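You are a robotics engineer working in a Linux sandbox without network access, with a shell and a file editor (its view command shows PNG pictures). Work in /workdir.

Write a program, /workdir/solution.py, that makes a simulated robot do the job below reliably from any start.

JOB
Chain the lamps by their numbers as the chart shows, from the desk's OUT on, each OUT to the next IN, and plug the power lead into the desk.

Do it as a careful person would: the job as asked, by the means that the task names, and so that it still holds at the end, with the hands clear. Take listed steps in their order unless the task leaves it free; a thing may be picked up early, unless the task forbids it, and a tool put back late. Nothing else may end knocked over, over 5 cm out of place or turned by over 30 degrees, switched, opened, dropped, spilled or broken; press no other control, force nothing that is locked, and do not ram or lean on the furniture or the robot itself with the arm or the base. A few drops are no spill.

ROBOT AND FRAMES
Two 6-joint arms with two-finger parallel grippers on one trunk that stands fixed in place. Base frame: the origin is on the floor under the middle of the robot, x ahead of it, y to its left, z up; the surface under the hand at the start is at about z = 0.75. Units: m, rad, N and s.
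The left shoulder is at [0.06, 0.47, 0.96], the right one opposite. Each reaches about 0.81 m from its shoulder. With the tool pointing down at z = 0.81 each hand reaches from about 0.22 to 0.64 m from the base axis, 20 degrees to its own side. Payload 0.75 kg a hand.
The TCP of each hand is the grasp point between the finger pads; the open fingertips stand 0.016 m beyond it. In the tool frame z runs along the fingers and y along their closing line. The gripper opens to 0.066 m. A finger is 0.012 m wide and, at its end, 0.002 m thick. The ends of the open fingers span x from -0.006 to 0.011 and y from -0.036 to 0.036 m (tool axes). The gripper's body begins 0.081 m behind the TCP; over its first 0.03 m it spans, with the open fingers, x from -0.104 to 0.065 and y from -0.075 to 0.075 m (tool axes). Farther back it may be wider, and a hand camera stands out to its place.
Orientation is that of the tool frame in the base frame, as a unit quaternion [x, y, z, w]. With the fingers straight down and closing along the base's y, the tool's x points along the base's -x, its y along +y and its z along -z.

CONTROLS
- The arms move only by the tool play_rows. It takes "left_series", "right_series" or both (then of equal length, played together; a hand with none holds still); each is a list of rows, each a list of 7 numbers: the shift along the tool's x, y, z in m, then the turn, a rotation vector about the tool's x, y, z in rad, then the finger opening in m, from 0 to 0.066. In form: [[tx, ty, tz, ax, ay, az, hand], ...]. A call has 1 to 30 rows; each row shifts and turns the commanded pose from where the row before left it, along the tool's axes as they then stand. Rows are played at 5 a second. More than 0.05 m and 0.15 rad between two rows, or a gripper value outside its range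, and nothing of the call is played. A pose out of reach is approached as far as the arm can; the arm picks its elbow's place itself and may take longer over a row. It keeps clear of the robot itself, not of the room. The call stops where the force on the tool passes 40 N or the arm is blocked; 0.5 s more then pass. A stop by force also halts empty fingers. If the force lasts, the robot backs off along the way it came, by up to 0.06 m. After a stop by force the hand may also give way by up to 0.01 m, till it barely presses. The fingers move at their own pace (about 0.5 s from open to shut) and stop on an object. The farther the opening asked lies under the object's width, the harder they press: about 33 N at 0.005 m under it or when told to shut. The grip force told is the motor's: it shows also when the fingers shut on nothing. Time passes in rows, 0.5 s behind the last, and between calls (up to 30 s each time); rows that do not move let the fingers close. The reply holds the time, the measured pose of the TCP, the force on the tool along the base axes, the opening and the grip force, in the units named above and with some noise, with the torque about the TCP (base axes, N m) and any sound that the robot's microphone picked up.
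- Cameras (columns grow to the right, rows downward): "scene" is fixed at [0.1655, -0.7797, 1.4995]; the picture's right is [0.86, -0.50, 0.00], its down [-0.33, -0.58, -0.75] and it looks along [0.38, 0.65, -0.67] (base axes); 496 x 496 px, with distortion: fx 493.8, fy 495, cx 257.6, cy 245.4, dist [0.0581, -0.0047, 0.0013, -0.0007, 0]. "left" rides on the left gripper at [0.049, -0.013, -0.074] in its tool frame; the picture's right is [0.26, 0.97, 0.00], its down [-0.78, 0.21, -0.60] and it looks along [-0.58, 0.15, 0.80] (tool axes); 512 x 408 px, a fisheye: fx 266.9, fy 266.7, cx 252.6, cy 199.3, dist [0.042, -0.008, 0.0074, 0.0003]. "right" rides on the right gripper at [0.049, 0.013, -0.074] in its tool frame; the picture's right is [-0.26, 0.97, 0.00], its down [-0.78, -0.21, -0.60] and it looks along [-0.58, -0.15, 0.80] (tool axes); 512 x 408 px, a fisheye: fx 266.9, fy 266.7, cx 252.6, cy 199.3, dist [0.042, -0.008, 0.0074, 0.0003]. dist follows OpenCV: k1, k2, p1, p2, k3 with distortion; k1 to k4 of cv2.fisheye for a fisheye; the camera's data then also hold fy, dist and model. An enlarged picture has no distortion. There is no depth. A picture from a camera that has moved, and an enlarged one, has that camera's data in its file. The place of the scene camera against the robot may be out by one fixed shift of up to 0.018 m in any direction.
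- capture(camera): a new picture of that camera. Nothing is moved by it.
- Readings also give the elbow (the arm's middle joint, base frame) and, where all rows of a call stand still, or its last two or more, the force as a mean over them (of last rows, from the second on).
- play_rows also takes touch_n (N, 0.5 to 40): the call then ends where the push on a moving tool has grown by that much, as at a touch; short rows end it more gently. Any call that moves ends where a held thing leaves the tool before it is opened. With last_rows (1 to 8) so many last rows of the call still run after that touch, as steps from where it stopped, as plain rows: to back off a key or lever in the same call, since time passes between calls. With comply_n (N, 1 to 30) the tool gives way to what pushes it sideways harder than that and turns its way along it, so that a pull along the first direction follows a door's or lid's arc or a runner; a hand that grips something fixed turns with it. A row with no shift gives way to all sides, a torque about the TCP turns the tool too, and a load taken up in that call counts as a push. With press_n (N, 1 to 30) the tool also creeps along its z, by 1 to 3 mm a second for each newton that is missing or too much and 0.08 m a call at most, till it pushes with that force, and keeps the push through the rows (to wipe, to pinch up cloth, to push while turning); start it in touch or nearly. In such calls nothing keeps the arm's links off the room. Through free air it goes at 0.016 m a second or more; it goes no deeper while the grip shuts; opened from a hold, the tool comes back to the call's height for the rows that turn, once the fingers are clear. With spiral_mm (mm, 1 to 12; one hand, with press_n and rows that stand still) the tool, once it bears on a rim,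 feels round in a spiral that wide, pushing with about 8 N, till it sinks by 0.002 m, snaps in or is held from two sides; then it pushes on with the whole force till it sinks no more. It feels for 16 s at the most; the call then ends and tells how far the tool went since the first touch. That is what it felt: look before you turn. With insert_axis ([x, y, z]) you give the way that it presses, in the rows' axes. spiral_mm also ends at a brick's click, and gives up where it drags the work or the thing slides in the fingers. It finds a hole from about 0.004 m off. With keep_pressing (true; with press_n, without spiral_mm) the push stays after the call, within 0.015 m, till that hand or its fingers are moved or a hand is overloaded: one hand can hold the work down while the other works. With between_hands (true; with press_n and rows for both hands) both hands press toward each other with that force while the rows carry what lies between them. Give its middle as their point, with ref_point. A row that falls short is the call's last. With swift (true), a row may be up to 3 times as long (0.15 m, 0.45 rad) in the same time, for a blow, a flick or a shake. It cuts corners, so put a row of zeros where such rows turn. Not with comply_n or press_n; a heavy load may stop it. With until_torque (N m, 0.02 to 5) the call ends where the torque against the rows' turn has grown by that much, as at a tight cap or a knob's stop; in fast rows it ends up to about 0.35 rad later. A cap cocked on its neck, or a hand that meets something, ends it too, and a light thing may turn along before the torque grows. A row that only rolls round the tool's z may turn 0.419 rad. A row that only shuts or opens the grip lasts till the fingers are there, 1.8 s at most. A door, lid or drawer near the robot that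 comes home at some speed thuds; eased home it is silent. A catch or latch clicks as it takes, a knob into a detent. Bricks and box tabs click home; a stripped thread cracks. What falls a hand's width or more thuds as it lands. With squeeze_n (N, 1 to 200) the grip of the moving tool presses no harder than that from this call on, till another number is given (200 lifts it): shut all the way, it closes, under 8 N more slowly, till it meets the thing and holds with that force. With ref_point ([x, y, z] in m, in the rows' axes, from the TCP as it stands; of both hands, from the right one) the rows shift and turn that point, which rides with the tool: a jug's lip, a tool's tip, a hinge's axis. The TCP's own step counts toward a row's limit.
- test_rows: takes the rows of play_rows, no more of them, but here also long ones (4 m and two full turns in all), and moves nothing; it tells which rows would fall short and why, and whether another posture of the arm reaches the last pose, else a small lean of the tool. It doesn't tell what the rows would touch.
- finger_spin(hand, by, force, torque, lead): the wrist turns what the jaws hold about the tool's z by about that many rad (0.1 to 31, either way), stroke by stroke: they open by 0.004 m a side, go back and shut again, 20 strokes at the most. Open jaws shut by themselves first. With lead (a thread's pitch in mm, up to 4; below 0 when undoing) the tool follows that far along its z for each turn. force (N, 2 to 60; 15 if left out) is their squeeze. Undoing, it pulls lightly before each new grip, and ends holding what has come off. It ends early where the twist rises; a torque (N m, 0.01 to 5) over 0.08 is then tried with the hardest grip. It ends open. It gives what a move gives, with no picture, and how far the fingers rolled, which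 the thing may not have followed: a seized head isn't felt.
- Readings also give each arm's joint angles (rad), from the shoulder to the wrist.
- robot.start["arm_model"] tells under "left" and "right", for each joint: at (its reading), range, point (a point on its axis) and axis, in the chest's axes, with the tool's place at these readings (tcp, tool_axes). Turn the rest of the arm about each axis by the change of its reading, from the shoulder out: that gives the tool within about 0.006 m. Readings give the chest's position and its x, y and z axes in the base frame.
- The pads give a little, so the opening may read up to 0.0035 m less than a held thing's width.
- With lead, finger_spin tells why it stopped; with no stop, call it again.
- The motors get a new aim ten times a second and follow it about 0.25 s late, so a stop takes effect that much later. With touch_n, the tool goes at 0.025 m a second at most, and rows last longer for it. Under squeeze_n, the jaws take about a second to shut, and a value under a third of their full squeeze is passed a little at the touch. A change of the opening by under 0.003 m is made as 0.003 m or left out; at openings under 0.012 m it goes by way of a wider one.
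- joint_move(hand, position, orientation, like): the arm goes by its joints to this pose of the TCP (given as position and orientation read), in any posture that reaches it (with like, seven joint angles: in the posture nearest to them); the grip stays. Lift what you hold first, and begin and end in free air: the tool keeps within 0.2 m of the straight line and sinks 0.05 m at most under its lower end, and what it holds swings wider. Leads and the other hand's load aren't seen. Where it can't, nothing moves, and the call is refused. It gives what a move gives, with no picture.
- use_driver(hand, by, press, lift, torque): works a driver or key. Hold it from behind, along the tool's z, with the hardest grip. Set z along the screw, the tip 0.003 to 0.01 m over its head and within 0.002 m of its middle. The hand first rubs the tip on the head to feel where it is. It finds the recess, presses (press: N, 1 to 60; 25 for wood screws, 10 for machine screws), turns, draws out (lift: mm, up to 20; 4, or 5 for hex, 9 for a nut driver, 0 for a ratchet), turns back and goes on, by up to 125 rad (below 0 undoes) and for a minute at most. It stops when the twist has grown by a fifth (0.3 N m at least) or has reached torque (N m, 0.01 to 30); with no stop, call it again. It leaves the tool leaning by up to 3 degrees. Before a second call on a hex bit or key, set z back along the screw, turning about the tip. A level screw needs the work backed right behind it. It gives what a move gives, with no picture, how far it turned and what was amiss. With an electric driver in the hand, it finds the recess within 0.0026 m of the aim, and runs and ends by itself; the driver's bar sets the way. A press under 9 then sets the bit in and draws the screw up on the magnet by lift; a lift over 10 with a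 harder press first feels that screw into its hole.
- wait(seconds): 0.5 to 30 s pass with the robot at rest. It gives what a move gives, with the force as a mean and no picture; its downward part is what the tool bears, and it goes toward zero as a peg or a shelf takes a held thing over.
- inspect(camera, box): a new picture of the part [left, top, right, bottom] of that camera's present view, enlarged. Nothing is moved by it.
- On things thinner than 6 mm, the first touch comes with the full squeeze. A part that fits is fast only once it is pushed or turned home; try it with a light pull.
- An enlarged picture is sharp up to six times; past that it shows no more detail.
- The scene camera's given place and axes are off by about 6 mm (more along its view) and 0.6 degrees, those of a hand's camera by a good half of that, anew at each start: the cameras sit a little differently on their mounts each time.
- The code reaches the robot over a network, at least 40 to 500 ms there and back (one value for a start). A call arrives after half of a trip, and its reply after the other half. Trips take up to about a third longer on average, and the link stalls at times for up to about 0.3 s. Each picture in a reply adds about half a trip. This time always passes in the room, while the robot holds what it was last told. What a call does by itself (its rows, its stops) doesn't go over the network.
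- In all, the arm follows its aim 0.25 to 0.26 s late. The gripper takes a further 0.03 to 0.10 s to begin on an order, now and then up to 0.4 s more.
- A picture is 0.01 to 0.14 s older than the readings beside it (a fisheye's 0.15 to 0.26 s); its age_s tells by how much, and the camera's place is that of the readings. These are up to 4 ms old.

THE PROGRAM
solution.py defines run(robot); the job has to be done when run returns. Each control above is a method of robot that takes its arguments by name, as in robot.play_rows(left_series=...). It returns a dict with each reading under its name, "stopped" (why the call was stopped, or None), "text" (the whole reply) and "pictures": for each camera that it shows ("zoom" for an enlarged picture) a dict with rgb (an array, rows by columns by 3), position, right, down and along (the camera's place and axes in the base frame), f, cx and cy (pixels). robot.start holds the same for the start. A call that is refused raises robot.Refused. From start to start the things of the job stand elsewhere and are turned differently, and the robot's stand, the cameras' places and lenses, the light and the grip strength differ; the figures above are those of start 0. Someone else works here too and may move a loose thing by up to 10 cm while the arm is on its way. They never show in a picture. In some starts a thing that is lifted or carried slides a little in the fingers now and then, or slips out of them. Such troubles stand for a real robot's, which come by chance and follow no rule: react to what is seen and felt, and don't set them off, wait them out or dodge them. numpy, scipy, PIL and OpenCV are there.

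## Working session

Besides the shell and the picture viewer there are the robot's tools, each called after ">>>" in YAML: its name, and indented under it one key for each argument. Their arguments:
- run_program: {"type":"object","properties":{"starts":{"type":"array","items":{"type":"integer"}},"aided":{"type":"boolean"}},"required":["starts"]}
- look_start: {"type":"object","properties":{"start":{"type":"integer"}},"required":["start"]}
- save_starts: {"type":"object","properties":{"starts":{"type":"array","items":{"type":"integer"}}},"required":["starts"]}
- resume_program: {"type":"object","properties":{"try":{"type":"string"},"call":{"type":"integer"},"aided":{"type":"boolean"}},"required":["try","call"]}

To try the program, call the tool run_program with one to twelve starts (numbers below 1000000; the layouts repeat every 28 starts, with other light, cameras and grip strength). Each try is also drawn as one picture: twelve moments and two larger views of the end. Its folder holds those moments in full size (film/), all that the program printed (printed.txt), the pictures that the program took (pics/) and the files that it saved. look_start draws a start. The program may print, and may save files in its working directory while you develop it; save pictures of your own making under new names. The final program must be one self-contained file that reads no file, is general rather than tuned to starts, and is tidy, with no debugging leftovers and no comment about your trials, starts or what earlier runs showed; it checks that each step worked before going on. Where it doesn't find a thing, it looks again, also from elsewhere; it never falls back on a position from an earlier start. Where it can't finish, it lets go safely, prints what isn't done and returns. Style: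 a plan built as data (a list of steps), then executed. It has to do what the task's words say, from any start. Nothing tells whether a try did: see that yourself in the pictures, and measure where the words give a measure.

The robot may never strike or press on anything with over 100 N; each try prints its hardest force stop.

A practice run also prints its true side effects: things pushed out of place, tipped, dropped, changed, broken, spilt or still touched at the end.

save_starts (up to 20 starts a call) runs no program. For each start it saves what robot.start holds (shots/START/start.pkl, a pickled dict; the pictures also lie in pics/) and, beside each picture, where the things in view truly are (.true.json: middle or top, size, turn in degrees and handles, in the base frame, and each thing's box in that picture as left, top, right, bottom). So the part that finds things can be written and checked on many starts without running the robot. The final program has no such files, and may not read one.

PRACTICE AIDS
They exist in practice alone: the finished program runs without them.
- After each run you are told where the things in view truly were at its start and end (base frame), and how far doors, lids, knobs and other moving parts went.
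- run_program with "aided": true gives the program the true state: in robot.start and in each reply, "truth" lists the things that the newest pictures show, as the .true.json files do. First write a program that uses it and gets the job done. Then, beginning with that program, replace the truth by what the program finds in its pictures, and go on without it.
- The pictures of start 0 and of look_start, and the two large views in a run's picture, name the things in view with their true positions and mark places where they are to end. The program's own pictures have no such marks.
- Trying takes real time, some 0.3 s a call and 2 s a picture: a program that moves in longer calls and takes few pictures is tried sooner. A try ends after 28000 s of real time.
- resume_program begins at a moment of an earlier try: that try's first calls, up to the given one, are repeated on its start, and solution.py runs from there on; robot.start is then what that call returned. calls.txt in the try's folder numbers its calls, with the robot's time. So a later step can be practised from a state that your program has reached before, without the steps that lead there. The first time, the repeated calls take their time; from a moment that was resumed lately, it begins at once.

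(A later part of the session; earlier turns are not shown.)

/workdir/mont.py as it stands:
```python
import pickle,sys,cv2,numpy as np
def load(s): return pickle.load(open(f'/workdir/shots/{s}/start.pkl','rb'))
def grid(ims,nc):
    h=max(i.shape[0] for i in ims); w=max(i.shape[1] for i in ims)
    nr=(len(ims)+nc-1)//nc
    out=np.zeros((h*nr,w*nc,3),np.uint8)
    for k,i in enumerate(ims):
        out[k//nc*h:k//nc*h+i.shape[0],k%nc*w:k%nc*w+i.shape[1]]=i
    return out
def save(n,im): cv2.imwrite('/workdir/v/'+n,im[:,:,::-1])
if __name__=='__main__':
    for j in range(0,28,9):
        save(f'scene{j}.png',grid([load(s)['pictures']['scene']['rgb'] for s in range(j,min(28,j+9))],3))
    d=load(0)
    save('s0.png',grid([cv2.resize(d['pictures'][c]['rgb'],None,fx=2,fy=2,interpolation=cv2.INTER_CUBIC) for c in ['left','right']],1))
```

```bash
cd /workdir; ls runs/004_start0 runs/004_start0/pics; grep -v "^{" runs/004_start0/printed.txt | cut -c1-250; cat runs/004_start0/calls.txt | cut -c1-150 | head -8; python3 -c "
from mont import *
L=pickle.load(open('runs/004_start0/log.pkl','rb'))
ims=[list(r['pictures'].values())[0]['rgb'] for r in L]
print(len(ims),L[0].keys())
save('a.png',grid(ims[:9],3))
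"
```

```text
runs/004_start0:
calls.txt
film
film.png
log.pkl
pics
printed.txt
solution.py

runs/004_start0/pics:
000_left.json
000_left.png
000_right.json
000_right.png
000_scene.json
000_scene.png
007_right.json
007_right.png
009_right.json
009_right.png
010_zoom.json
010_zoom.png
013_right.json
013_right.png
014_zoom.json
014_zoom.png
019_left.json
019_left.png
020_zoom.json
020_zoom.png
021_scene.json
021_scene.png
022_zoom.json
022_zoom.png
023_zoom.json
023_zoom.png
go left [0.35 0.35 1.  ] err [ 2.2  0.  -3.1] [-0.23  0.92  0.23] None [7.9, -2.7, 1.7] [] 2.7
clock: 2.7
left_position: [0.3522, 0.35, 0.9969]
left_orientation: [-0.002, 1.0, -0.002, -0.008]
left_contact_force: [7.9, -2.7, 1.7]
left_wrist_torque: [0.12, 0.15, -0.02]
left_finger_gap: 0.066
left_finger_force: 0.0
left_joint angles: [0.384, -0.11, 0.0, 1.909, 0.009, 1.354, 0.386]
left_elbow: [0.0851, 0.4601, 1.2648]
right_position: [0.3243, -0.1373, 1.0204]
right_orientation: [-0.002, 1.0, -0.006, -0.006]
right_contact_force: [-2.7, -2.3, -2.0]
right_wrist_torque: [0.09, -0.16, -0.04]
right_finger_gap: 0.066
right_finger_force: 0.0
right_joint angles: [0.899, 0.239, 0.0, 1.389, 0.003, 1.531, 0.894]
right_elbow: [0.14, -0.369, 1.237]
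left joints allow a turn about the tool's z of: [3.316, -2.618]
chest position: [-0.0002, 0.0001, 0.96]
chest axes: [[1.0, 0.0, 0.0], [0.0, 1.0, 0.0], [0.0, 0.0, 1.0]]
go right [ 0.4  -0.15  0.9 ] err [1.3 0.2 5.2] [ 0.46 -0.34 -0.23] None [1.5, 0.6, 4.1] [] 4.5
go right [ 0.4  -0.15  0.9 ] err [1.1 0.  4.3] [ 0.57 -0.23 -0.23] None [0.6, -0.4, 3.9] [] 5.5
go right [ 0.4  -0.15  0.9 ] err [ 1.  -0.1  4.1] [ 0.57 -0.23 -0.23] None [0.6, 0.3, 2.0] [] 6.5
go right [ 0.4  -0.15  0.9 ] err [ 1.  -0.2  3.8] [ 0.46 -0.23 -0.23] None [0.4, -0.3, 2.5] [] 7.4
taken
go right [ 0.45 -0.15  0.83] err [ 4.9 -0.3  5.8] [ 0.51 -0.07 -0.71] None [0.0, 0.2, 2.4] [] 9.4
taken
2.35 times; it has an f, cx and cy of its own
go right [ 0.36 -0.14  0.81] err [ 1.8 -1.   3. ] [ 0.23 -0.34 -0.11] None [-4.8, -6.5, 1.4] [] 12.1
taken
2.35 times; it has an f, cx and cy of its own
go right [ 0.4  -0.15  0.9 ] err [ -4.2  -0.6 -12.8] [-1.03  1.26  0.  ] None [1.1, 0.6, -4.3] [] 14.5
go right [ 0.35 -0.35  1.  ] err [ 0.5  3.  -1.2] [0.34 0.34 0.11] None [7.0, 3.1, 0.4] [] 16.9
go left [0.45 0.22 0.83] err [-2.6  1.1 -2. ] [-0.17  0.77  0.32] None [-4.9, 4.8, 2.1] [] 19.3
taken
2.35 times; it has an f, cx and cy of its own
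taken
4.14 times; it has an f, cx and cy of its own
4.15 times; it has an f, cx and cy of its own
1 2.7 s play_rows
2 4.5 s play_rows
3 5.5 s play_rows
4 6.5 s play_rows
5 7.4 s play_rows
6 7.7 s capture
7 9.4 s play_rows
8 9.7 s capture
10 dict_keys(['stopped', 'text', 'taken', 'truth', 'pictures'])
```

View /workdir/v/a.png

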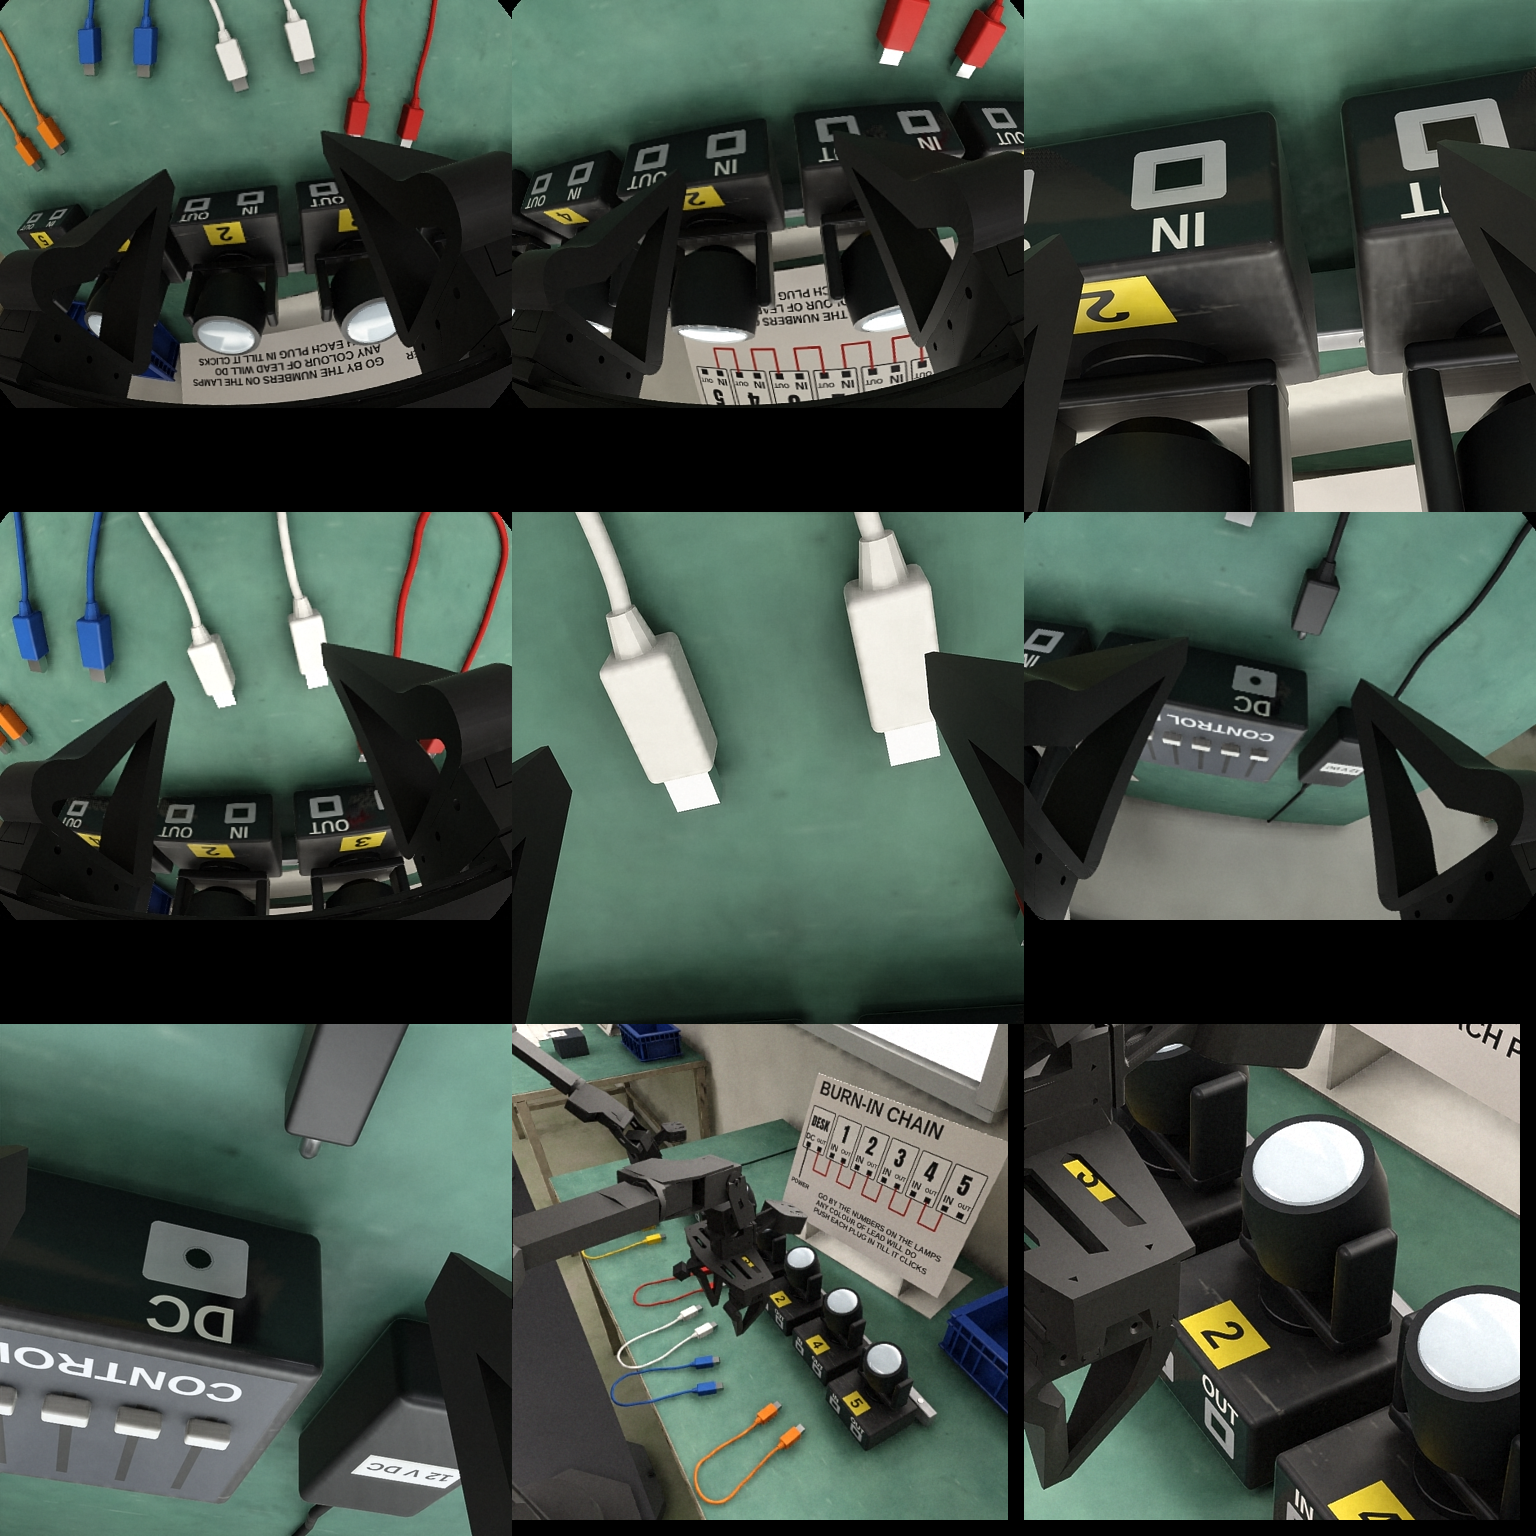

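```bash
cd /workdir; cat > lib0.py <<'E'
import numpy as np, pickle, time, cv2
from scipy.spatial.transform import Rotation as Rot
DOWN=np.diag([-1.,1,-1])
def ori(yaw,tilt,roll=0):
    return Rot.from_euler('z',yaw,degrees=True).as_matrix()@Rot.from_euler('x',roll,degrees=True).as_matrix()@Rot.from_euler('y',-tilt,degrees=True).as_matrix()@DOWN
def project(c,P):
    P=np.atleast_2d(P)-c['position']; q=np.stack([P@c['right'],P@c['down'],P@c['along']],1)
    f=c['f'];fy=c.get('fy',f)
    if c.get('model')=='fisheye':
        r=np.hypot(q[:,0],q[:,1]);t=np.arctan2(r,q[:,2]);k=c['dist']
        td=t*(1+k[0]*t**2+k[1]*t**4+k[2]*t**6+k[3]*t**8); s=td/np.maximum(r,1e-9)
        return np.stack([f*q[:,0]*s+c['cx'],fy*q[:,1]*s+c['cy']],1)
    x=q[:,0]/q[:,2];y=q[:,1]/q[:,2]
    if 'dist' in c:
        k=c['dist'];r2=x*x+y*y;s=1+k[0]*r2+k[1]*r2*r2
        x,y=x*s+2*k[2]*x*y+k[3]*(r2+2*x*x),y*s+k[2]*(r2+2*y*y)+2*k[3]*x*y
    return np.stack([f*x+c['cx'],fy*y+c['cy']],1)
class B:
    def __init__(s,robot):
        s.robot=robot;s.r=robot.start;s.log=[];s.cmd={h:s.pose(h) for h in('left','right')};s.g={h:s.r[h+'_finger_gap'] for h in('left','right')};s.last={}
    def pose(s,h):
        r=s.r; return np.array(r[h+'_position']),Rot.from_quat(r[h+'_orientation']).as_matrix()
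    def go(s,h,p=None,R=None,g=None,step=0.03,hold=0,**k):
        p0,R0=s.cmd[h]; p=p0 if p is None else np.array(p,float); R=R0 if R is None else R
        if g is not None: s.g[h]=g
        g=s.g[h]
        rv=Rot.from_matrix(R0.T@R).as_rotvec()
        n=int(max(1,np.ceil(np.linalg.norm(p-p0)/step),np.ceil(np.linalg.norm(rv)/0.12)))
        rows=[];Rc=R0
        for i in range(n):
            rows.append([*(Rc.T@(p-p0)/n),*(rv/n),g]); Rc=Rc@Rot.from_rotvec(rv/n).as_matrix()
        rows+=[[0,0,0,0,0,0,g]]*hold
        r=s.robot.play_rows(**{h+'_series':[[float(v) for v in x] for x in rows]},**k); s.r=r
        s.cmd[h]=(p,R)
        pm,Rm=s.pose(h)
        print('go',h,np.round(p,4),'err',np.round((pm-p)*1000,1),np.round(np.degrees(Rot.from_matrix(Rm@R.T).as_rotvec()),2),r['stopped'],r[h+'_contact_force'],r[h+'_finger_gap'],r[h+'_finger_force'],r['clock'],{k:v for k,v in r.items() if not k.startswith(('left','right','chest','text','clock','pictures','stopped','truth'))})
        return r
    def cap(s,c,box=None):
        r=s.robot.capture(camera=c) if box is None else s.robot.inspect(camera=c,box=[int(v) for v in box])
        pic=list(r['pictures'].values())[0]
        if box is None: s.last[c]=pic
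        s.log.append(dict(pic=pic,truth=r.get('truth'),read={k:v for k,v in s.r.items() if k not in('pictures','truth')},cam=c,box=box))
        pickle.dump(s.log,open('log.pkl','wb'))
        return pic
    def zoom(s,c,P,half):
        u,v=project(s.last[c],np.array(P))[0]
        return s.cap(c,[max(0,u-half),max(0,v-half),u+half,v+half])
E
cat > exp.py <<'E'
def run(robot):
    b=B(robot)
    b.go('left',[0.35,0.35,1.0],ori(0,0))
    b.go('right',[0.48,-0.13,0.80],ori(0,35),hold=2)
    b.cap('right'); b.cap('right',[200,70,330,200])
    b.go('right',[0.40,-0.10,0.88],ori(0,0))
    b.go('right',[0.40,-0.07,0.80],ori(90,20),hold=2)
    b.cap('right'); b.cap('right',[130,40,380,290])
    b.go('right',[0.38,-0.14,0.86],ori(90,20))
    b.go('right',[0.38,-0.14,0.86],ori(160,0))
    b.go('right',[0.39,-0.14,0.80],ori(160,10),hold=2)
    b.cap('right'); b.cap('right',[160,60,360,260])
    b.go('right',[0.38,-0.14,0.9],ori(90,0))
    b.go('right',[0.35,-0.35,1.0],ori(0,0))
    b.go('left',[0.40,0.22,0.9],ori(60,0))
    b.go('left',[0.46,0.27,0.80],ori(70,15),hold=2)
    b.cap('left'); b.cap('left',[156,60,356,260])
E
cat lib0.py exp.py > solution.py
```

```text
(no output)
```

>>> run_program:
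  starts: [0]

```text
start 0: the program ran to its end; ended at 33 s after 19 calls; force stops 0; side effects: none; picture: runs/005_start0/film.png
truly, at the start (base frame, m): yellow lead middle [0.295, 0.181, 0.753]; yellow plug middle [0.401, 0.199, 0.757], turned -96.0 degrees; yellow plug middle [0.395, 0.143, 0.757], turned -96.0 degrees; red lead middle [0.35, -0.025, 0.753]; red plug middle [0.457, -0.016, 0.757], turned -101.0 degrees; red plug middle [0.447, -0.071, 0.757], turned -101.0 degrees; white lead middle [0.276, -0.152, 0.753]; white plug middle [0.375, -0.113, 0.757], turned -83.0 degrees; white plug middle [0.382, -0.168, 0.757], turned -83.0 degrees; blue lead middle [0.244, -0.232, 0.753]; blue plug middle [0.351, -0.24, 0.757], turned -110.0 degrees; blue plug middle [0.332, -0.293, 0.757], turned -110.0 degrees; orange lead middle [0.303, -0.431, 0.753]; orange plug middle [0.399, -0.384, 0.757], turned -79.0 degrees; orange plug middle [0.41, -0.439, 0.757], turned -79.0 degrees; power lead middle [0.402, 0.298, 0.755]
truly, at the end (base frame, m): yellow lead middle [0.295, 0.181, 0.753]; yellow plug middle [0.401, 0.199, 0.757], turned -96.0 degrees; yellow plug middle [0.395, 0.143, 0.757], turned -96.0 degrees; red lead middle [0.35, -0.025, 0.753]; red plug middle [0.457, -0.016, 0.757], turned -101.0 degrees; red plug middle [0.447, -0.071, 0.757], turned -101.0 degrees; white lead middle [0.276, -0.152, 0.753]; white plug middle [0.375, -0.113, 0.757], turned -83.0 degrees; white plug middle [0.382, -0.168, 0.757], turned -83.0 degrees; blue lead middle [0.244, -0.232, 0.753]; blue plug middle [0.351, -0.24, 0.757], turned -110.0 degrees; blue plug middle [0.332, -0.293, 0.757], turned -110.0 degrees; orange lead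 middle [0.303, -0.431, 0.753]; orange plug middle [0.399, -0.384, 0.757], turned -79.0 degrees; orange plug middle [0.41, -0.439, 0.757], turned -79.0 degrees; power lead middle [0.402, 0.298, 0.755]
go left [0.35 0.35 1.  ] err [ 2.2  0.  -3.1] [-0.23  0.92  0.23] None [7.9, -2.7, 1.7] 0.066 0.0 2.7 {}
go right [ 0.48 -0.13  0.8 ] err [-0.2  3.2  0.3] [-0.03  0.34  0.11] None [-5.0, -5.4, 2.6] 0.066 0.0 5.7 {}
go right [ 0.4  -0.1   0.88] err [ -2.3  -1.  -12.4] [-0.69  0.46  0.23] None [-1.9, -1.5, -3.3] 0.066 0.0 8.6 {}
go right [ 0.4  -0.07  0.8 ] err [-0.9 -0.1  1.1] [-0.22  0.08  0.01] None [-7.1, -5.9, 1.9] 0.066 0.1 12.6 {}
go right [ 0.38 -0.14  0.86] err [ 2.3  1.8 -6.8] [-0.54  0.43 -0.09] None [6.3, 5.1, -3.3] 0.066 0.1 15.1 {}
go right [ 0.38 -0.14  0.86] err [-0.8  0.3  1.4] [ 0.    0.   -0.62] None [-6.3, -5.7, 0.5] 0.066 0.0 18.1 {}
go right [ 0.39 -0.14  0.8 ] err [-1.2 -0.1  2.1] [-0.03 -0.09 -0.  ] None [-7.1, -5.6, 1.7] 0.066 0.1 19.8 {}
go right [ 0.38 -0.14  0.9 ] err [ -2.6  -3.  -10.4] [-0.89  1.38 -0.16] None [1.2, 1.2, -4.3] 0.066 0.0 23.7 {}
go right [ 0.35 -0.35  1.  ] err [ 1.5  1.9 -2.8] [0.23 0.11 0.46] None [6.5, 2.6, 0.6] 0.066 0.0 27.3 {}
go left [0.4  0.22 0.9 ] err [-0.4 -0.7  0.2] [-0.17  0.3  -0.1 ] None [-6.4, 4.3, -0.6] 0.066 0.1 30.2 {}
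go left [0.46 0.27 0.8 ] err [-2.3 -0.8  0. ] [-0.54  0.62 -0.13] None [-7.1, 3.0, 3.3] 0.066 0.1 32.4 {}
```

```bash
cd /workdir; python3 -c "
from mont import *
L=pickle.load(open('runs/005_start0/log.pkl','rb'))
ims=[r['pic']['rgb'] for r in L]
save('a.png',grid(ims[1::2]+ims[0:4:2],3))
"
```

```text
(no output)
```

View /workdir/v/a.png

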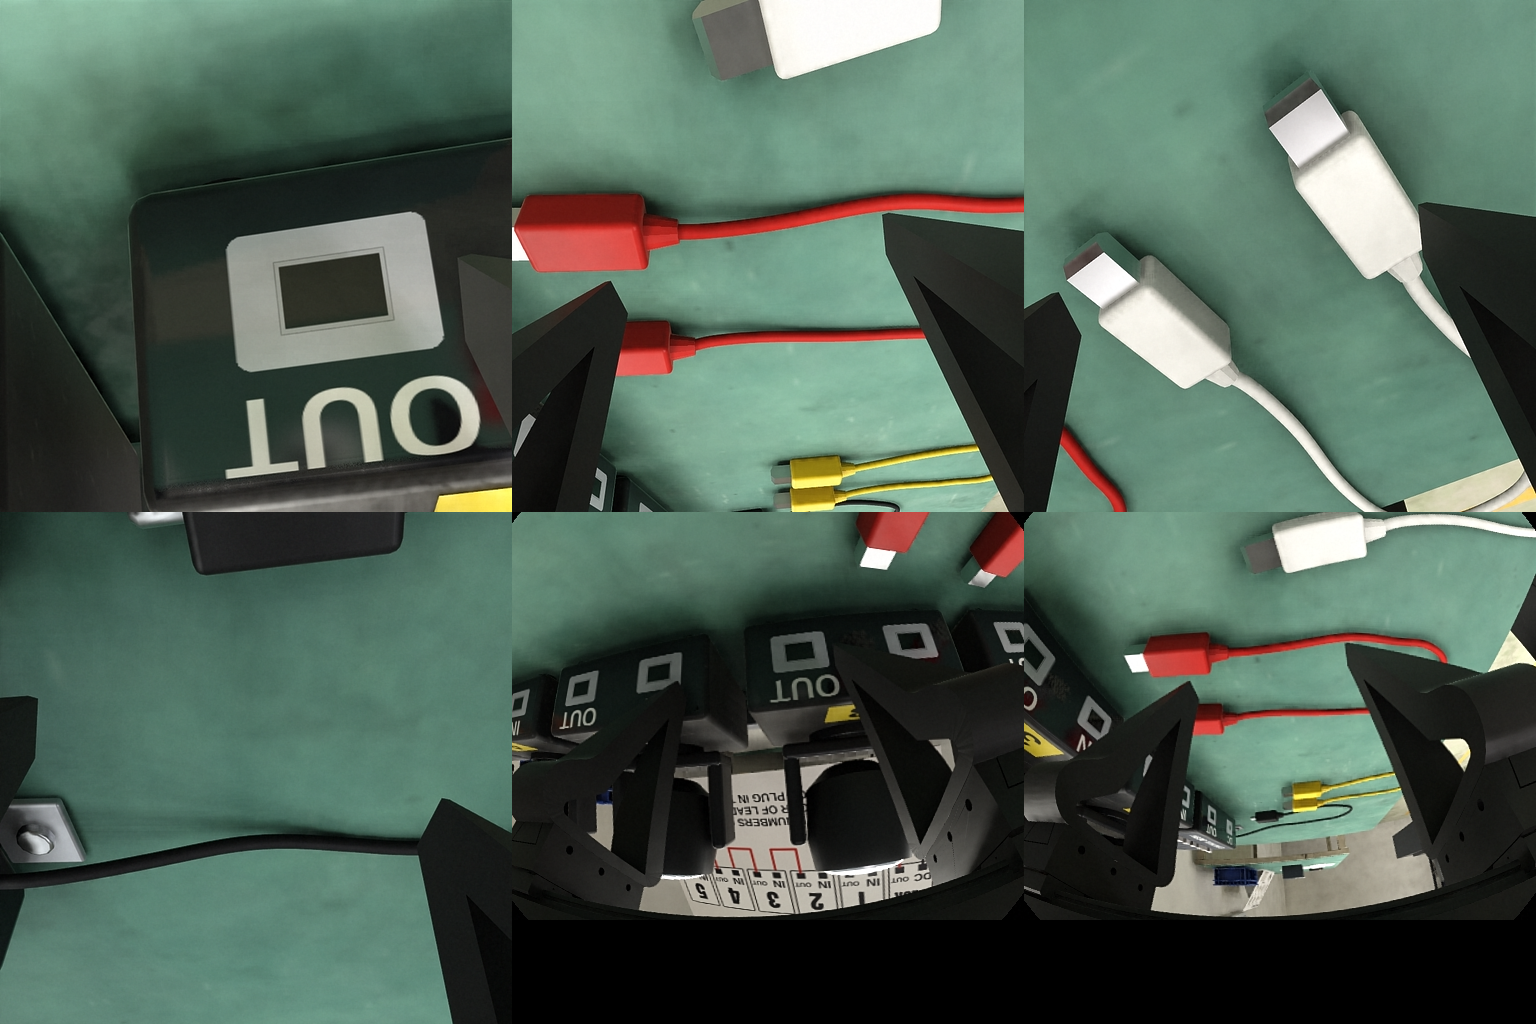

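```bash
cd /workdir; cat > m1.py <<'E'
from mont import *
from lib0 import *
import json
from scipy.optimize import least_squares
L=pickle.load(open('runs/004_start0/log.pkl','rb'))
P=[list(r['pictures'].values())[0] for r in L]
c=P[0]; im=c['rgb']
big=cv2.resize(im,None,fx=3,fy=3,interpolation=cv2.INTER_CUBIC)
T=[t for t in json.load(open('shots/0/pics/000_scene.true.json'))['things'] if 'plug' in t['name']]
for t in T:
    a=np.radians(t['yaw']+90); d=np.array([np.cos(a),np.sin(a),0]); n=np.array([-d[1],d[0],0])
    C=np.array(t['centre']); C[2]=0.765
    pts=np.array([C+d*.0225*i+n*.0085*j for i,j in [(1,1),(1,-1),(-1,-1),(-1,1)]])
    cv2.polylines(big,[((project(c,pts)+.5)*3).astype(np.int32)],True,(255,0,255))
save('a.png',big[:900])
E
python3 m1.py
```

```text
(no output)
```

View /workdir/v/a.png

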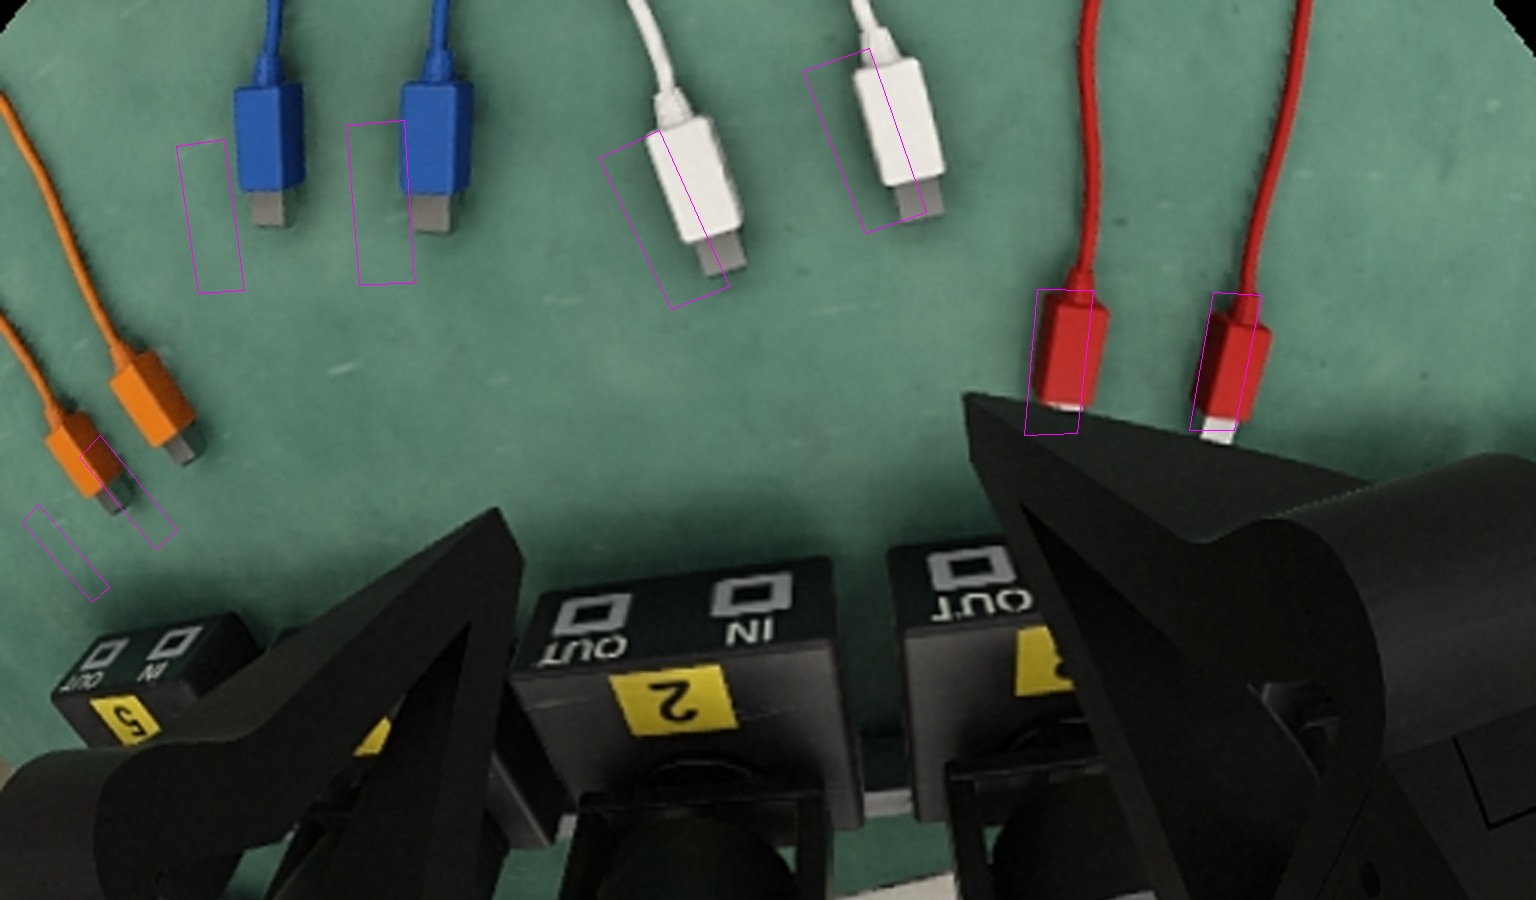

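```bash
cd /workdir; cat > m2.py <<'E'
from mont import *
from lib0 import *
import json
from scipy.optimize import least_squares
L=pickle.load(open('runs/004_start0/log.pkl','rb'))
P=[list(r['pictures'].values())[0] for r in L]
c=P[0]
def moved(c,x):
    R=Rot.from_rotvec(x[3:6]).as_matrix(); d=dict(c); d['position']=c['position']+x[:3]
    for k in('right','down','along'): d[k]=R@c[k]
    return d
def ray(c,uv):
    uv=np.atleast_2d(uv).astype(float)
    if c.get('model')=='fisheye':
        K=np.array([[c['f'],0,c['cx']],[0,c['fy'],c['cy']],[0,0,1]])
        q=cv2.fisheye.undistortPoints(uv[None],K,c['dist'])[0]
    else: q=(uv-[c['cx'],c['cy']])/c['f']
    return q[:,:1]*c['right']+q[:,1:]*c['down']+c['along']
def hit(c,uv,ax,val):
    d=ray(c,uv); return c['position']+d*((val-c['position'][ax])/d[:,ax])[:,None]
obs=[((.332,-.293,-20),(268,226),(262,86)),((.351,-.240,-20),(431,232),(432,83)),((.382,-.168,7),(726,272),(678,123)),((.375,-.113,7),(922,218),(887,64)),((.447,-.071,-11),None,(1079,301)),((.457,-.016,-11),(1216,442),(1247,321)),((.410,-.439,11),(112,512),(60,424)),((.399,-.384,11),(180,462),(126,372))]
def res(x):
    d=moved(c,x);o=[]
    for (X,Y,a),t,r in obs:
        u=np.array([np.cos(np.radians(a)),np.sin(np.radians(a))])
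        if t: o+=list(project(d,np.r_[np.array([X,Y])+u*x[6],.7627])[0]-(np.array(t)/3-.5+1/6))
        o+=list(project(d,np.r_[np.array([X,Y])-u*x[7],.765])[0]-(np.array(r)/3-.5+1/6))
    o.append((x[6]-.0225)*1e3)
    return np.array(o)
if __name__=='__main__':
    s=least_squares(res,np.r_[np.zeros(6),.0225,.0225]); print(np.round(s.x[:3]*1e3,1),np.degrees(s.x[3:6]),s.x[6:],np.round(s.fun,1))
    d=moved(c,s.x)
    f=lambda *p:(np.array(p)/3-1/3)
    print('bottom',hit(d,f((541,592),(830,557),(890,548),(75,634),(237,612)),2,.75))
    for X in(.53,.535,.54):
        print(X,'sock',np.round(hit(d,f((592,613),(752,594),(971,568),(104,654),(181,641),(512,676),(838,642),(905,628)),0,X),4))
    print(np.round(hit(d,f((610,676),(722,665),(737,727),(637,736),(558,845),(862,826)),2,.794),4))
E
python3 m2.py
```

```text
[ 7.9 -0.4 10.6] [-2.94153863  1.71834728  4.23436277] [0.0229269  0.01998999] [ 0.6 -1.   0.  -0.2 -0.2 -1.   0.2 -0.3  1.1 -0.8 -0.4  0.6  0.1 -0.9
 -1.8 -0.5  0.6  0.7 -1.2  1.3  0.3  0.7  1.3  0.1 -1.6  2.5  2.3 -0.1
 -1.2 -0.6  0.4]
bottom [[ 0.51017285 -0.26130397  0.75      ]
 [ 0.51197944 -0.15219535  0.75      ]
 [ 0.51148257 -0.13085545  0.75      ]
 [ 0.49312777 -0.53970304  0.75      ]
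 [ 0.49737457 -0.4113693   0.75      ]]
0.53 sock [[ 0.53   -0.2492  0.7393]
 [ 0.53   -0.1843  0.7404]
 [ 0.53   -0.1014  0.7417]
 [ 0.53   -0.5832  0.715 ]
 [ 0.53   -0.5077  0.7142]
 [ 0.53   -0.2739  0.7739]
 [ 0.53   -0.1526  0.7756]
 [ 0.53   -0.1294  0.7724]]
0.535 sock [[ 0.535  -0.2525  0.732 ]
 [ 0.535  -0.1856  0.7331]
 [ 0.535  -0.1003  0.7344]
 [ 0.535  -0.5964  0.7069]
 [ 0.535  -0.5186  0.7062]
 [ 0.535  -0.2779  0.7676]
 [ 0.535  -0.153   0.7693]
 [ 0.535  -0.1291  0.7661]]
0.54 sock [[ 0.54   -0.2558  0.7247]
 [ 0.54   -0.187   0.7258]
 [ 0.54   -0.0993  0.7272]
 [ 0.54   -0.6095  0.6989]
 [ 0.54   -0.5295  0.6981]
 [ 0.54   -0.2819  0.7613]
 [ 0.54   -0.1535  0.7631]
 [ 0.54   -0.1289  0.7597]]
[[ 0.5185 -0.2268  0.794 ]
 [ 0.5191 -0.189   0.794 ]
 [ 0.547  -0.1899  0.794 ]
 [ 0.5468 -0.2257  0.794 ]
 [ 0.6062 -0.2785  0.794 ]
 [ 0.6072 -0.1532  0.794 ]]
```

```bash
cd /workdir; cat > exp.py <<'E'
def run(robot):
    b=B(robot)
    b.go('left',[0.30,0.40,1.0],ori(0,0))
    for p,R in [([0.44,-0.42,0.90],ori(0,35)),([0.44,-0.28,0.90],ori(0,35)),([0.44,-0.14,0.90],ori(0,35)),([0.44,0.0,0.90],ori(0,35)),([0.47,-0.06,0.83],ori(0,35)),([0.47,-0.2,0.83],ori(0,35)),([0.47,-0.33,0.83],ori(0,35)),([0.50,-0.25,0.95],ori(0,25))]:
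        b.go('right',p,R,hold=2)
        b.cap('right'); b.cap('right',[130,0,370,240])
    b.go('right',[0.30,-0.40,1.0],ori(0,0))
    for p,R in [([0.44,0.3,0.90],ori(0,35)),([0.44,0.16,0.90],ori(0,35)),([0.44,0.02,0.90],ori(0,35)),([0.47,0.06,0.83],ori(0,35)),([0.47,0.2,0.83],ori(0,35)),([0.47,0.25,0.82],ori(0,35)),([0.50,0.15,0.95],ori(0,25))]:
        b.go('left',p,R,hold=2)
        b.cap('left'); b.cap('left',[130,0,370,240])
E
cat lib0.py exp.py > solution.py
```

```text
(no output)
```

>>> run_program:
  starts: [0]

```text
start 0: the program ran to its end; ended at 52 s after 47 calls; force stops 0; side effects: none; picture: runs/006_start0/film.png
truly, at the start (base frame, m): yellow lead middle [0.295, 0.181, 0.753]; yellow plug middle [0.401, 0.199, 0.757], turned -96.0 degrees; yellow plug middle [0.395, 0.143, 0.757], turned -96.0 degrees; red lead middle [0.35, -0.025, 0.753]; red plug middle [0.457, -0.016, 0.757], turned -101.0 degrees; red plug middle [0.447, -0.071, 0.757], turned -101.0 degrees; white lead middle [0.276, -0.152, 0.753]; white plug middle [0.375, -0.113, 0.757], turned -83.0 degrees; white plug middle [0.382, -0.168, 0.757], turned -83.0 degrees; blue lead middle [0.244, -0.232, 0.753]; blue plug middle [0.351, -0.24, 0.757], turned -110.0 degrees; blue plug middle [0.332, -0.293, 0.757], turned -110.0 degrees; orange lead middle [0.303, -0.431, 0.753]; orange plug middle [0.399, -0.384, 0.757], turned -79.0 degrees; orange plug middle [0.41, -0.439, 0.757], turned -79.0 degrees; power lead middle [0.402, 0.298, 0.755]
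truly, at the end (base frame, m): yellow plug middle [0.401, 0.199, 0.757], turned -96.0 degrees; yellow plug middle [0.395, 0.143, 0.757], turned -96.0 degrees; red lead middle [0.35, -0.025, 0.753]; red plug middle [0.457, -0.016, 0.757], turned -101.0 degrees; red plug middle [0.447, -0.071, 0.757], turned -101.0 degrees; white lead middle [0.276, -0.152, 0.753]; white plug middle [0.375, -0.113, 0.757], turned -83.0 degrees; white plug middle [0.382, -0.168, 0.757], turned -83.0 degrees; blue lead middle [0.244, -0.232, 0.753]; blue plug middle [0.351, -0.24, 0.757], turned -110.0 degrees; blue plug middle [0.332, -0.293, 0.757], turned -110.0 degrees; orange lead middle [0.303, -0.431, 0.753]; orange plug middle [0.399, -0.384, 0.757], turned -79.0 degrees; orange plug middle [0.41, -0.439, 0.757], turned -79.0 degrees; power lead middle [0.402, 0.298, 0.755]; black plug middle [0.458, 0.243, 0.757], turned -87.0 degrees
go left [0.3 0.4 1. ] err [ 1.8 -1.1 -2.7] [-0.34  0.34  0.11] None [6.9, -2.1, 2.1] 0.066 0.0 3.0 {}
go right [ 0.44 -0.42  0.9 ] err [-1.8  6.6  2.8] [ 0.76 -0.17 -0.12] None [1.8, 0.2, 3.8] 0.066 0.0 6.4 {}
go right [ 0.44 -0.28  0.9 ] err [-3.1  1.3 -4.4] [ 0.29  0.2  -0.15] None [-5.0, -4.4, 0.4] 0.066 0.0 9.4 {}
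go right [ 0.44 -0.14  0.9 ] err [-0.8  0.1  0.3] [ 0.   -0.02  0.  ] None [-5.4, -5.7, 1.0] 0.066 0.1 12.5 {}
go right [0.44 0.   0.9 ] err [ 1.1 -1.2  1.5] [-0.11 -0.02 -0.03] None [-6.2, -11.2, -0.9] 0.066 0.0 15.5 {}
go right [ 0.47 -0.06  0.83] err [ 2.4 -2.2 -9. ] [-0.8   0.81 -0.13] None [6.1, 9.3, -3.4] 0.066 0.0 18.3 {}
go right [ 0.47 -0.2   0.83] err [ 0.  -0.4 -6.5] [-0.51  0.81 -0.28] None [6.2, 5.7, -4.1] 0.066 0.0 21.4 {}
go right [ 0.47 -0.33  0.83] err [-1.7  2.8 -5.6] [ 0.14  0.81 -0.44] None [7.0, 3.8, -3.3] 0.066 0.0 24.4 {}
go right [ 0.5  -0.25  0.95] err [-3.5 -1.   0.3] [ 0.02  0.18 -0.11] None [-7.1, -5.7, -0.3] 0.066 0.1 27.4 {}
go right [ 0.3 -0.4  1. ] err [ 3.4 -0.3 -1.7] [ 0.46 -0.11 -0.11] None [6.1, 1.6, 1.4] 0.066 0.2 30.9 {}
go left [0.44 0.3  0.9 ] err [-5.1  0.6 -0.5] [0.04 0.7  0.25] None [-5.1, 3.5, 1.2] 0.066 0.1 33.5 {}
go left [0.44 0.16 0.9 ] err [-3.   1.3  1.9] [ 0.21  0.31 -0.29] None [-4.6, 6.8, 1.0] 0.066 0.1 36.6 {}
go left [0.44 0.02 0.9 ] err [-1.4  1.  -0.2] [0.11 0.2  0.03] None [-6.3, 9.6, 0.1] 0.066 0.0 39.9 {}
go left [0.47 0.06 0.83] err [ 2.6 -1.   7.2] [-0.29  0.09  0.15] None [0.7, -1.8, 3.9] 0.066 0.0 42.6 {}
go left [0.47 0.2  0.83] err [ 0.2 -2.1 -8.7] [0.55 0.92 0.17] None [6.4, -6.6, -4.6] 0.066 0.0 45.8 {}
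go left [0.47 0.25 0.82] err [-0.3 -2.8 -7. ] [0.22 0.92 0.07] None [5.9, -4.7, -4.3] 0.066 0.1 48.3 {}
go left [0.5  0.15 0.95] err [-1.3  2.7 -1.5] [-0.25  0.29  0.06] None [-7.4, 8.1, -1.4] 0.066 0.0 51.5 {}
```

```bash
cd /workdir; python3 -c "
from mont import *
L=pickle.load(open('runs/006_start0/log.pkl','rb'))
ims=[r['pic']['rgb'] for r in L]
save('a.png',cv2.resize(grid([ims[i] for i in (2,3,11,14,15,18,19,27,28)],3),None,fx=.8,fy=.8,interpolation=cv2.INTER_AREA))
"
```

```text
(no output)
```

View /workdir/v/a.png

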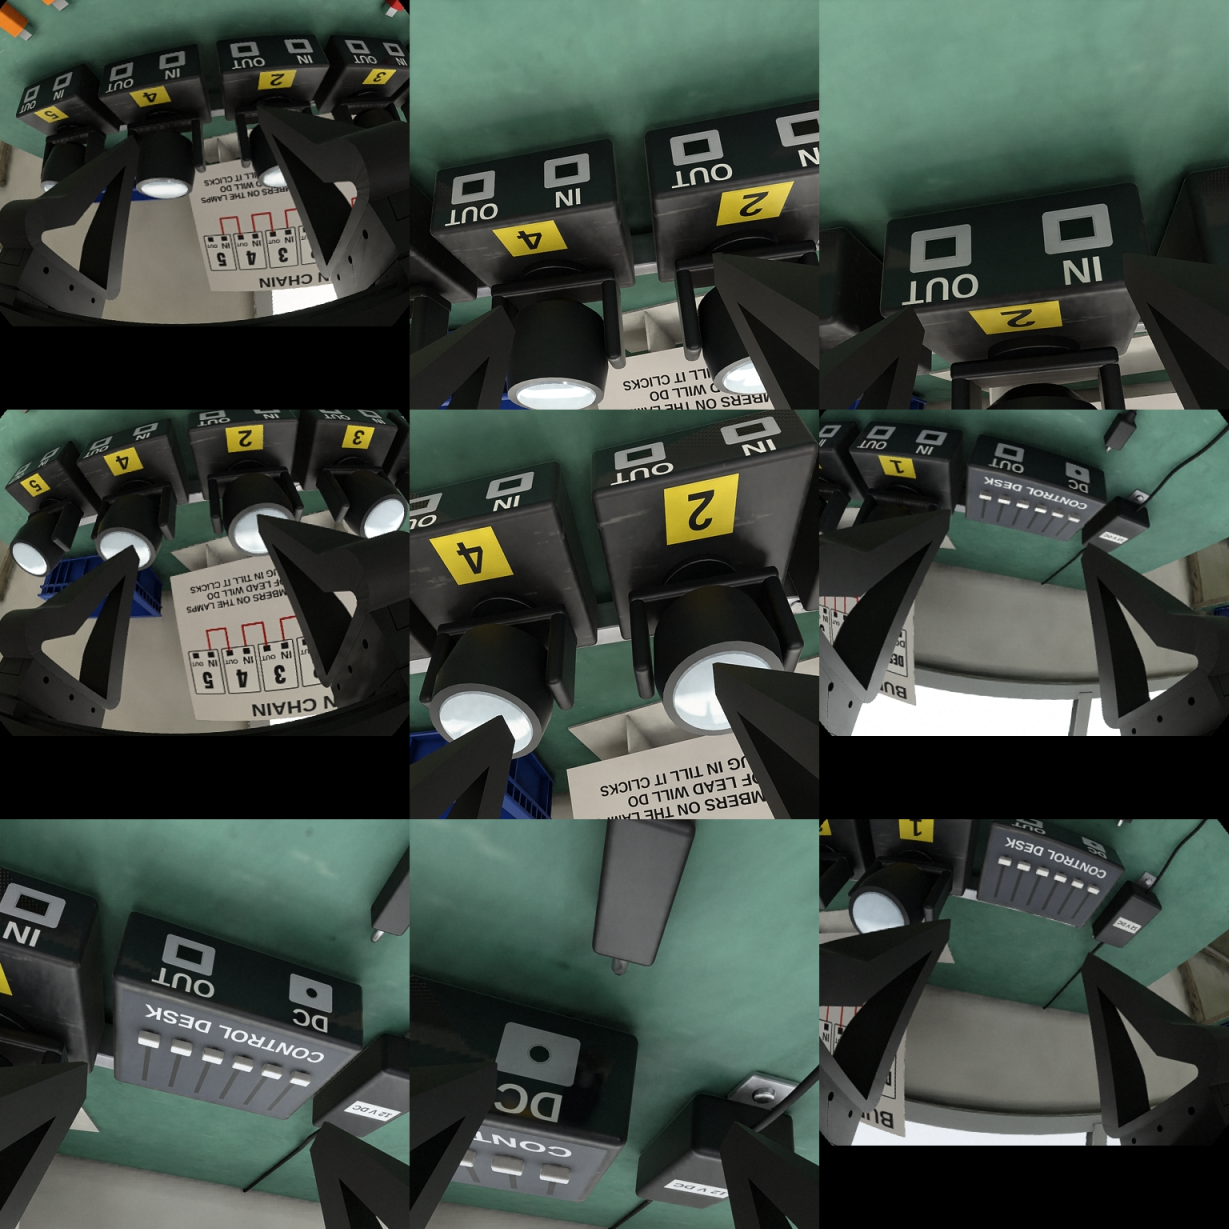

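```bash
cd /workdir; cat > ba.py <<'E'
from mont import *
from lib0 import project
import json
from scipy.spatial.transform import Rotation as Rot
from scipy.optimize import least_squares
from scipy.ndimage import map_coordinates, gaussian_filter
from m2 import moved, ray, hit
L=pickle.load(open('runs/006_start0/log.pkl','rb'))
D0=dict(s=.056,zs=.018,fw=.012,fh=.011,hw=.0063,hh=.0055,H=.044,lx0=.007,lx1=.035,lw=.018,sd=.064,r=.003,dfw=.012,dfh=.011,W=.054,zd=.018,bloom=0.)
def rect(c,u,v,n=5,sgn=1,ch=0,frac=.7):
    out=[]
    for a,b in((u,v),(-u,v),(v,u),(-v,u)):
        for t in np.linspace(-frac,frac,n): out.append(np.r_[c+a+b*t,b/np.linalg.norm(b),sgn*a/np.linalg.norm(a),ch])
    return out
X,Y,Z=np.eye(3)
def lamp_model(d,desk=False):
    o=[]
    s=d['sd'] if desk else d['s']
    for k in(1,-1):
        c=Y*s/2*k+Z*(d['zd'] if desk else d['zs'])
        if desk and k==1:
            o+=rect(c,Y*d['dfw'],Z*d['dfh'])
            for a in np.linspace(0,2*np.pi,12,endpoint=False):
                e=Y*np.cos(a)+Z*np.sin(a); o.append(np.r_[c+e*d['r'],np.cross(X,e),-e,0])
        else:
            o+=rect(c,Y*d['fw'],Z*d['fh']); o+=rect(c,Y*d['hw'],Z*d['hh'],sgn=-1)
    if not desk: o+=rect(X*(d['lx0']+d['lx1'])/2+Z*d['H'],X*(d['lx1']-d['lx0'])/2,Y*d['lw'],ch=1,frac=.8)
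    return np.array(o)
def feats(c):
    if 'F' not in c:
        im=c['rgb'].astype(np.float32); c['F']=[im.mean(2),(im[...,0]+im[...,1])/2]
    return c['F']
def place(M,l):
    R=Rot.from_euler('z',l[2]).as_matrix(); return np.c_[M[:,:3]@R.T+[l[0],l[1],.75],M[:,3:6]@R.T,M[:,6:9]@R.T,M[:,9]]
def normals(c,M):
    u=project(c,M[:,:3]); t=project(c,M[:,:3]+M[:,3:6]*1e-3)-u; e=project(c,M[:,:3]+M[:,6:9]*1e-3)-u
    n=np.c_[-t[:,1],t[:,0]]/np.linalg.norm(t,axis=1)[:,None]; k=(n*e).sum(1); return u,n*np.sign(k)[:,None],abs(k)
def measure(c,M,mm):
    u,n,k=normals(c,M); F=feats(c); rng=np.clip(k*mm,1.5,30)
    s=np.arange(-32,32.1,.5); P=u[:,None]+n[:,None]*s[None,:,None]
    pr=np.where(M[:,9:10]==0,*[map_coordinates(f,[P[...,1],P[...,0]],order=1,mode='nearest') for f in F])
    g=-gaussian_filter(pr,(0,1.6),order=(0,1))*2
    gm=np.where(abs(s)[None]<=rng[:,None],g,-1); i=gm.argmax(1).clip(1,len(s)-2); a=np.arange(len(i))
    y0,y1,y2=g[a,i-1],g[a,i],g[a,i+1]; off=s[i]+.5*np.clip(.5*(y0-y2)/np.minimum(y0-2*y1+y2,-1e-6),-1,1)
    h,w=F[0].shape
    ok=(y1>6)&(y1>=y0)&(y1>=y2)&(u[:,0]>4)&(u[:,0]<w-5)&(u[:,1]>4)&(u[:,1]<h-5)
    return u+n*off[:,None],n,ok
def labels(c):
    im=c['rgb'].astype(float); m=((im[...,0]>90)&(im[...,1]>.7*im[...,0])&(im[...,2]<.5*im[...,1])&(im[...,1]<1.1*im[...,0])).astype(np.uint8)
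    out=[]
    for k in cv2.findContours(m,cv2.RETR_EXTERNAL,cv2.CHAIN_APPROX_NONE)[0]:
        if cv2.contourArea(k)<80: continue
        p=hit(c,k[:,0],2,.794); (cx,cy),(a,b),_=cv2.minAreaRect((p[:,:2]*1000).astype(np.float32))
        if 18<min(a,b) and 25<max(a,b)<55: out.append((cx/1000,cy/1000,a,b))
    return out
def draw(c,Ms,k=2):
    big=cv2.resize(c['rgb'],None,fx=k,fy=k,interpolation=cv2.INTER_CUBIC)
    for M in Ms:
        for u in project(c,M[:,:3]):
            if abs(u).max()<2000: cv2.circle(big,tuple(((u+.5)*k-.5).round().astype(int)),1,(255,0,255),-1)
    return big
if __name__=='__main__':
    for i in range(0,len(L),2):
        c=L[i]['pic']; print(i,L[i]['cam'],np.round(labels(c),3).tolist())
E
python3 ba.py
```

```text
0 right [[0.518, -0.466, 36.638, 29.791], [0.556, -0.332, 44.87, 31.432], [0.585, -0.172, 54.731, 31.36]]
2 right [[0.487, -0.442, 29.06, 23.55], [0.516, -0.333, 35.514, 26.806], [0.539, -0.204, 41.755, 28.448], [0.564, -0.051, 51.366, 30.71]]
4 right [[0.496, -0.312, 30.18, 24.705], [0.513, -0.202, 32.935, 25.279], [0.531, -0.077, 38.937, 27.292], [0.554, 0.067, 42.853, 28.156]]
6 right [[0.499, -0.18, 29.606, 24.436], [0.512, -0.071, 32.599, 25.148], [0.528, 0.053, 38.329, 27.007]]
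8 right [[0.498, -0.184, 28.69, 19.996], [0.522, -0.081, 33.72, 26.943]]
10 right [[0.525, -0.212, 35.219, 28.26]]
12 right [[0.525, -0.34, 39.009, 26.923]]
14 right [[0.497, -0.439, 32.467, 26.992], [0.521, -0.325, 35.253, 28.308], [0.549, -0.056, 43.511, 30.947], [0.534, -0.197, 38.92, 29.433]]
16 left []
18 left [[0.521, 0.03, 40.374, 30.671]]
20 left [[0.521, 0.039, 37.214, 29.208], [0.518, -0.094, 38.402, 29.464]]
22 left [[0.525, 0.042, 29.944, 39.409], [0.526, -0.103, 29.879, 44.126]]
24 left []
26 left []
28 left [[0.524, 0.03, 39.543, 25.897]]
```

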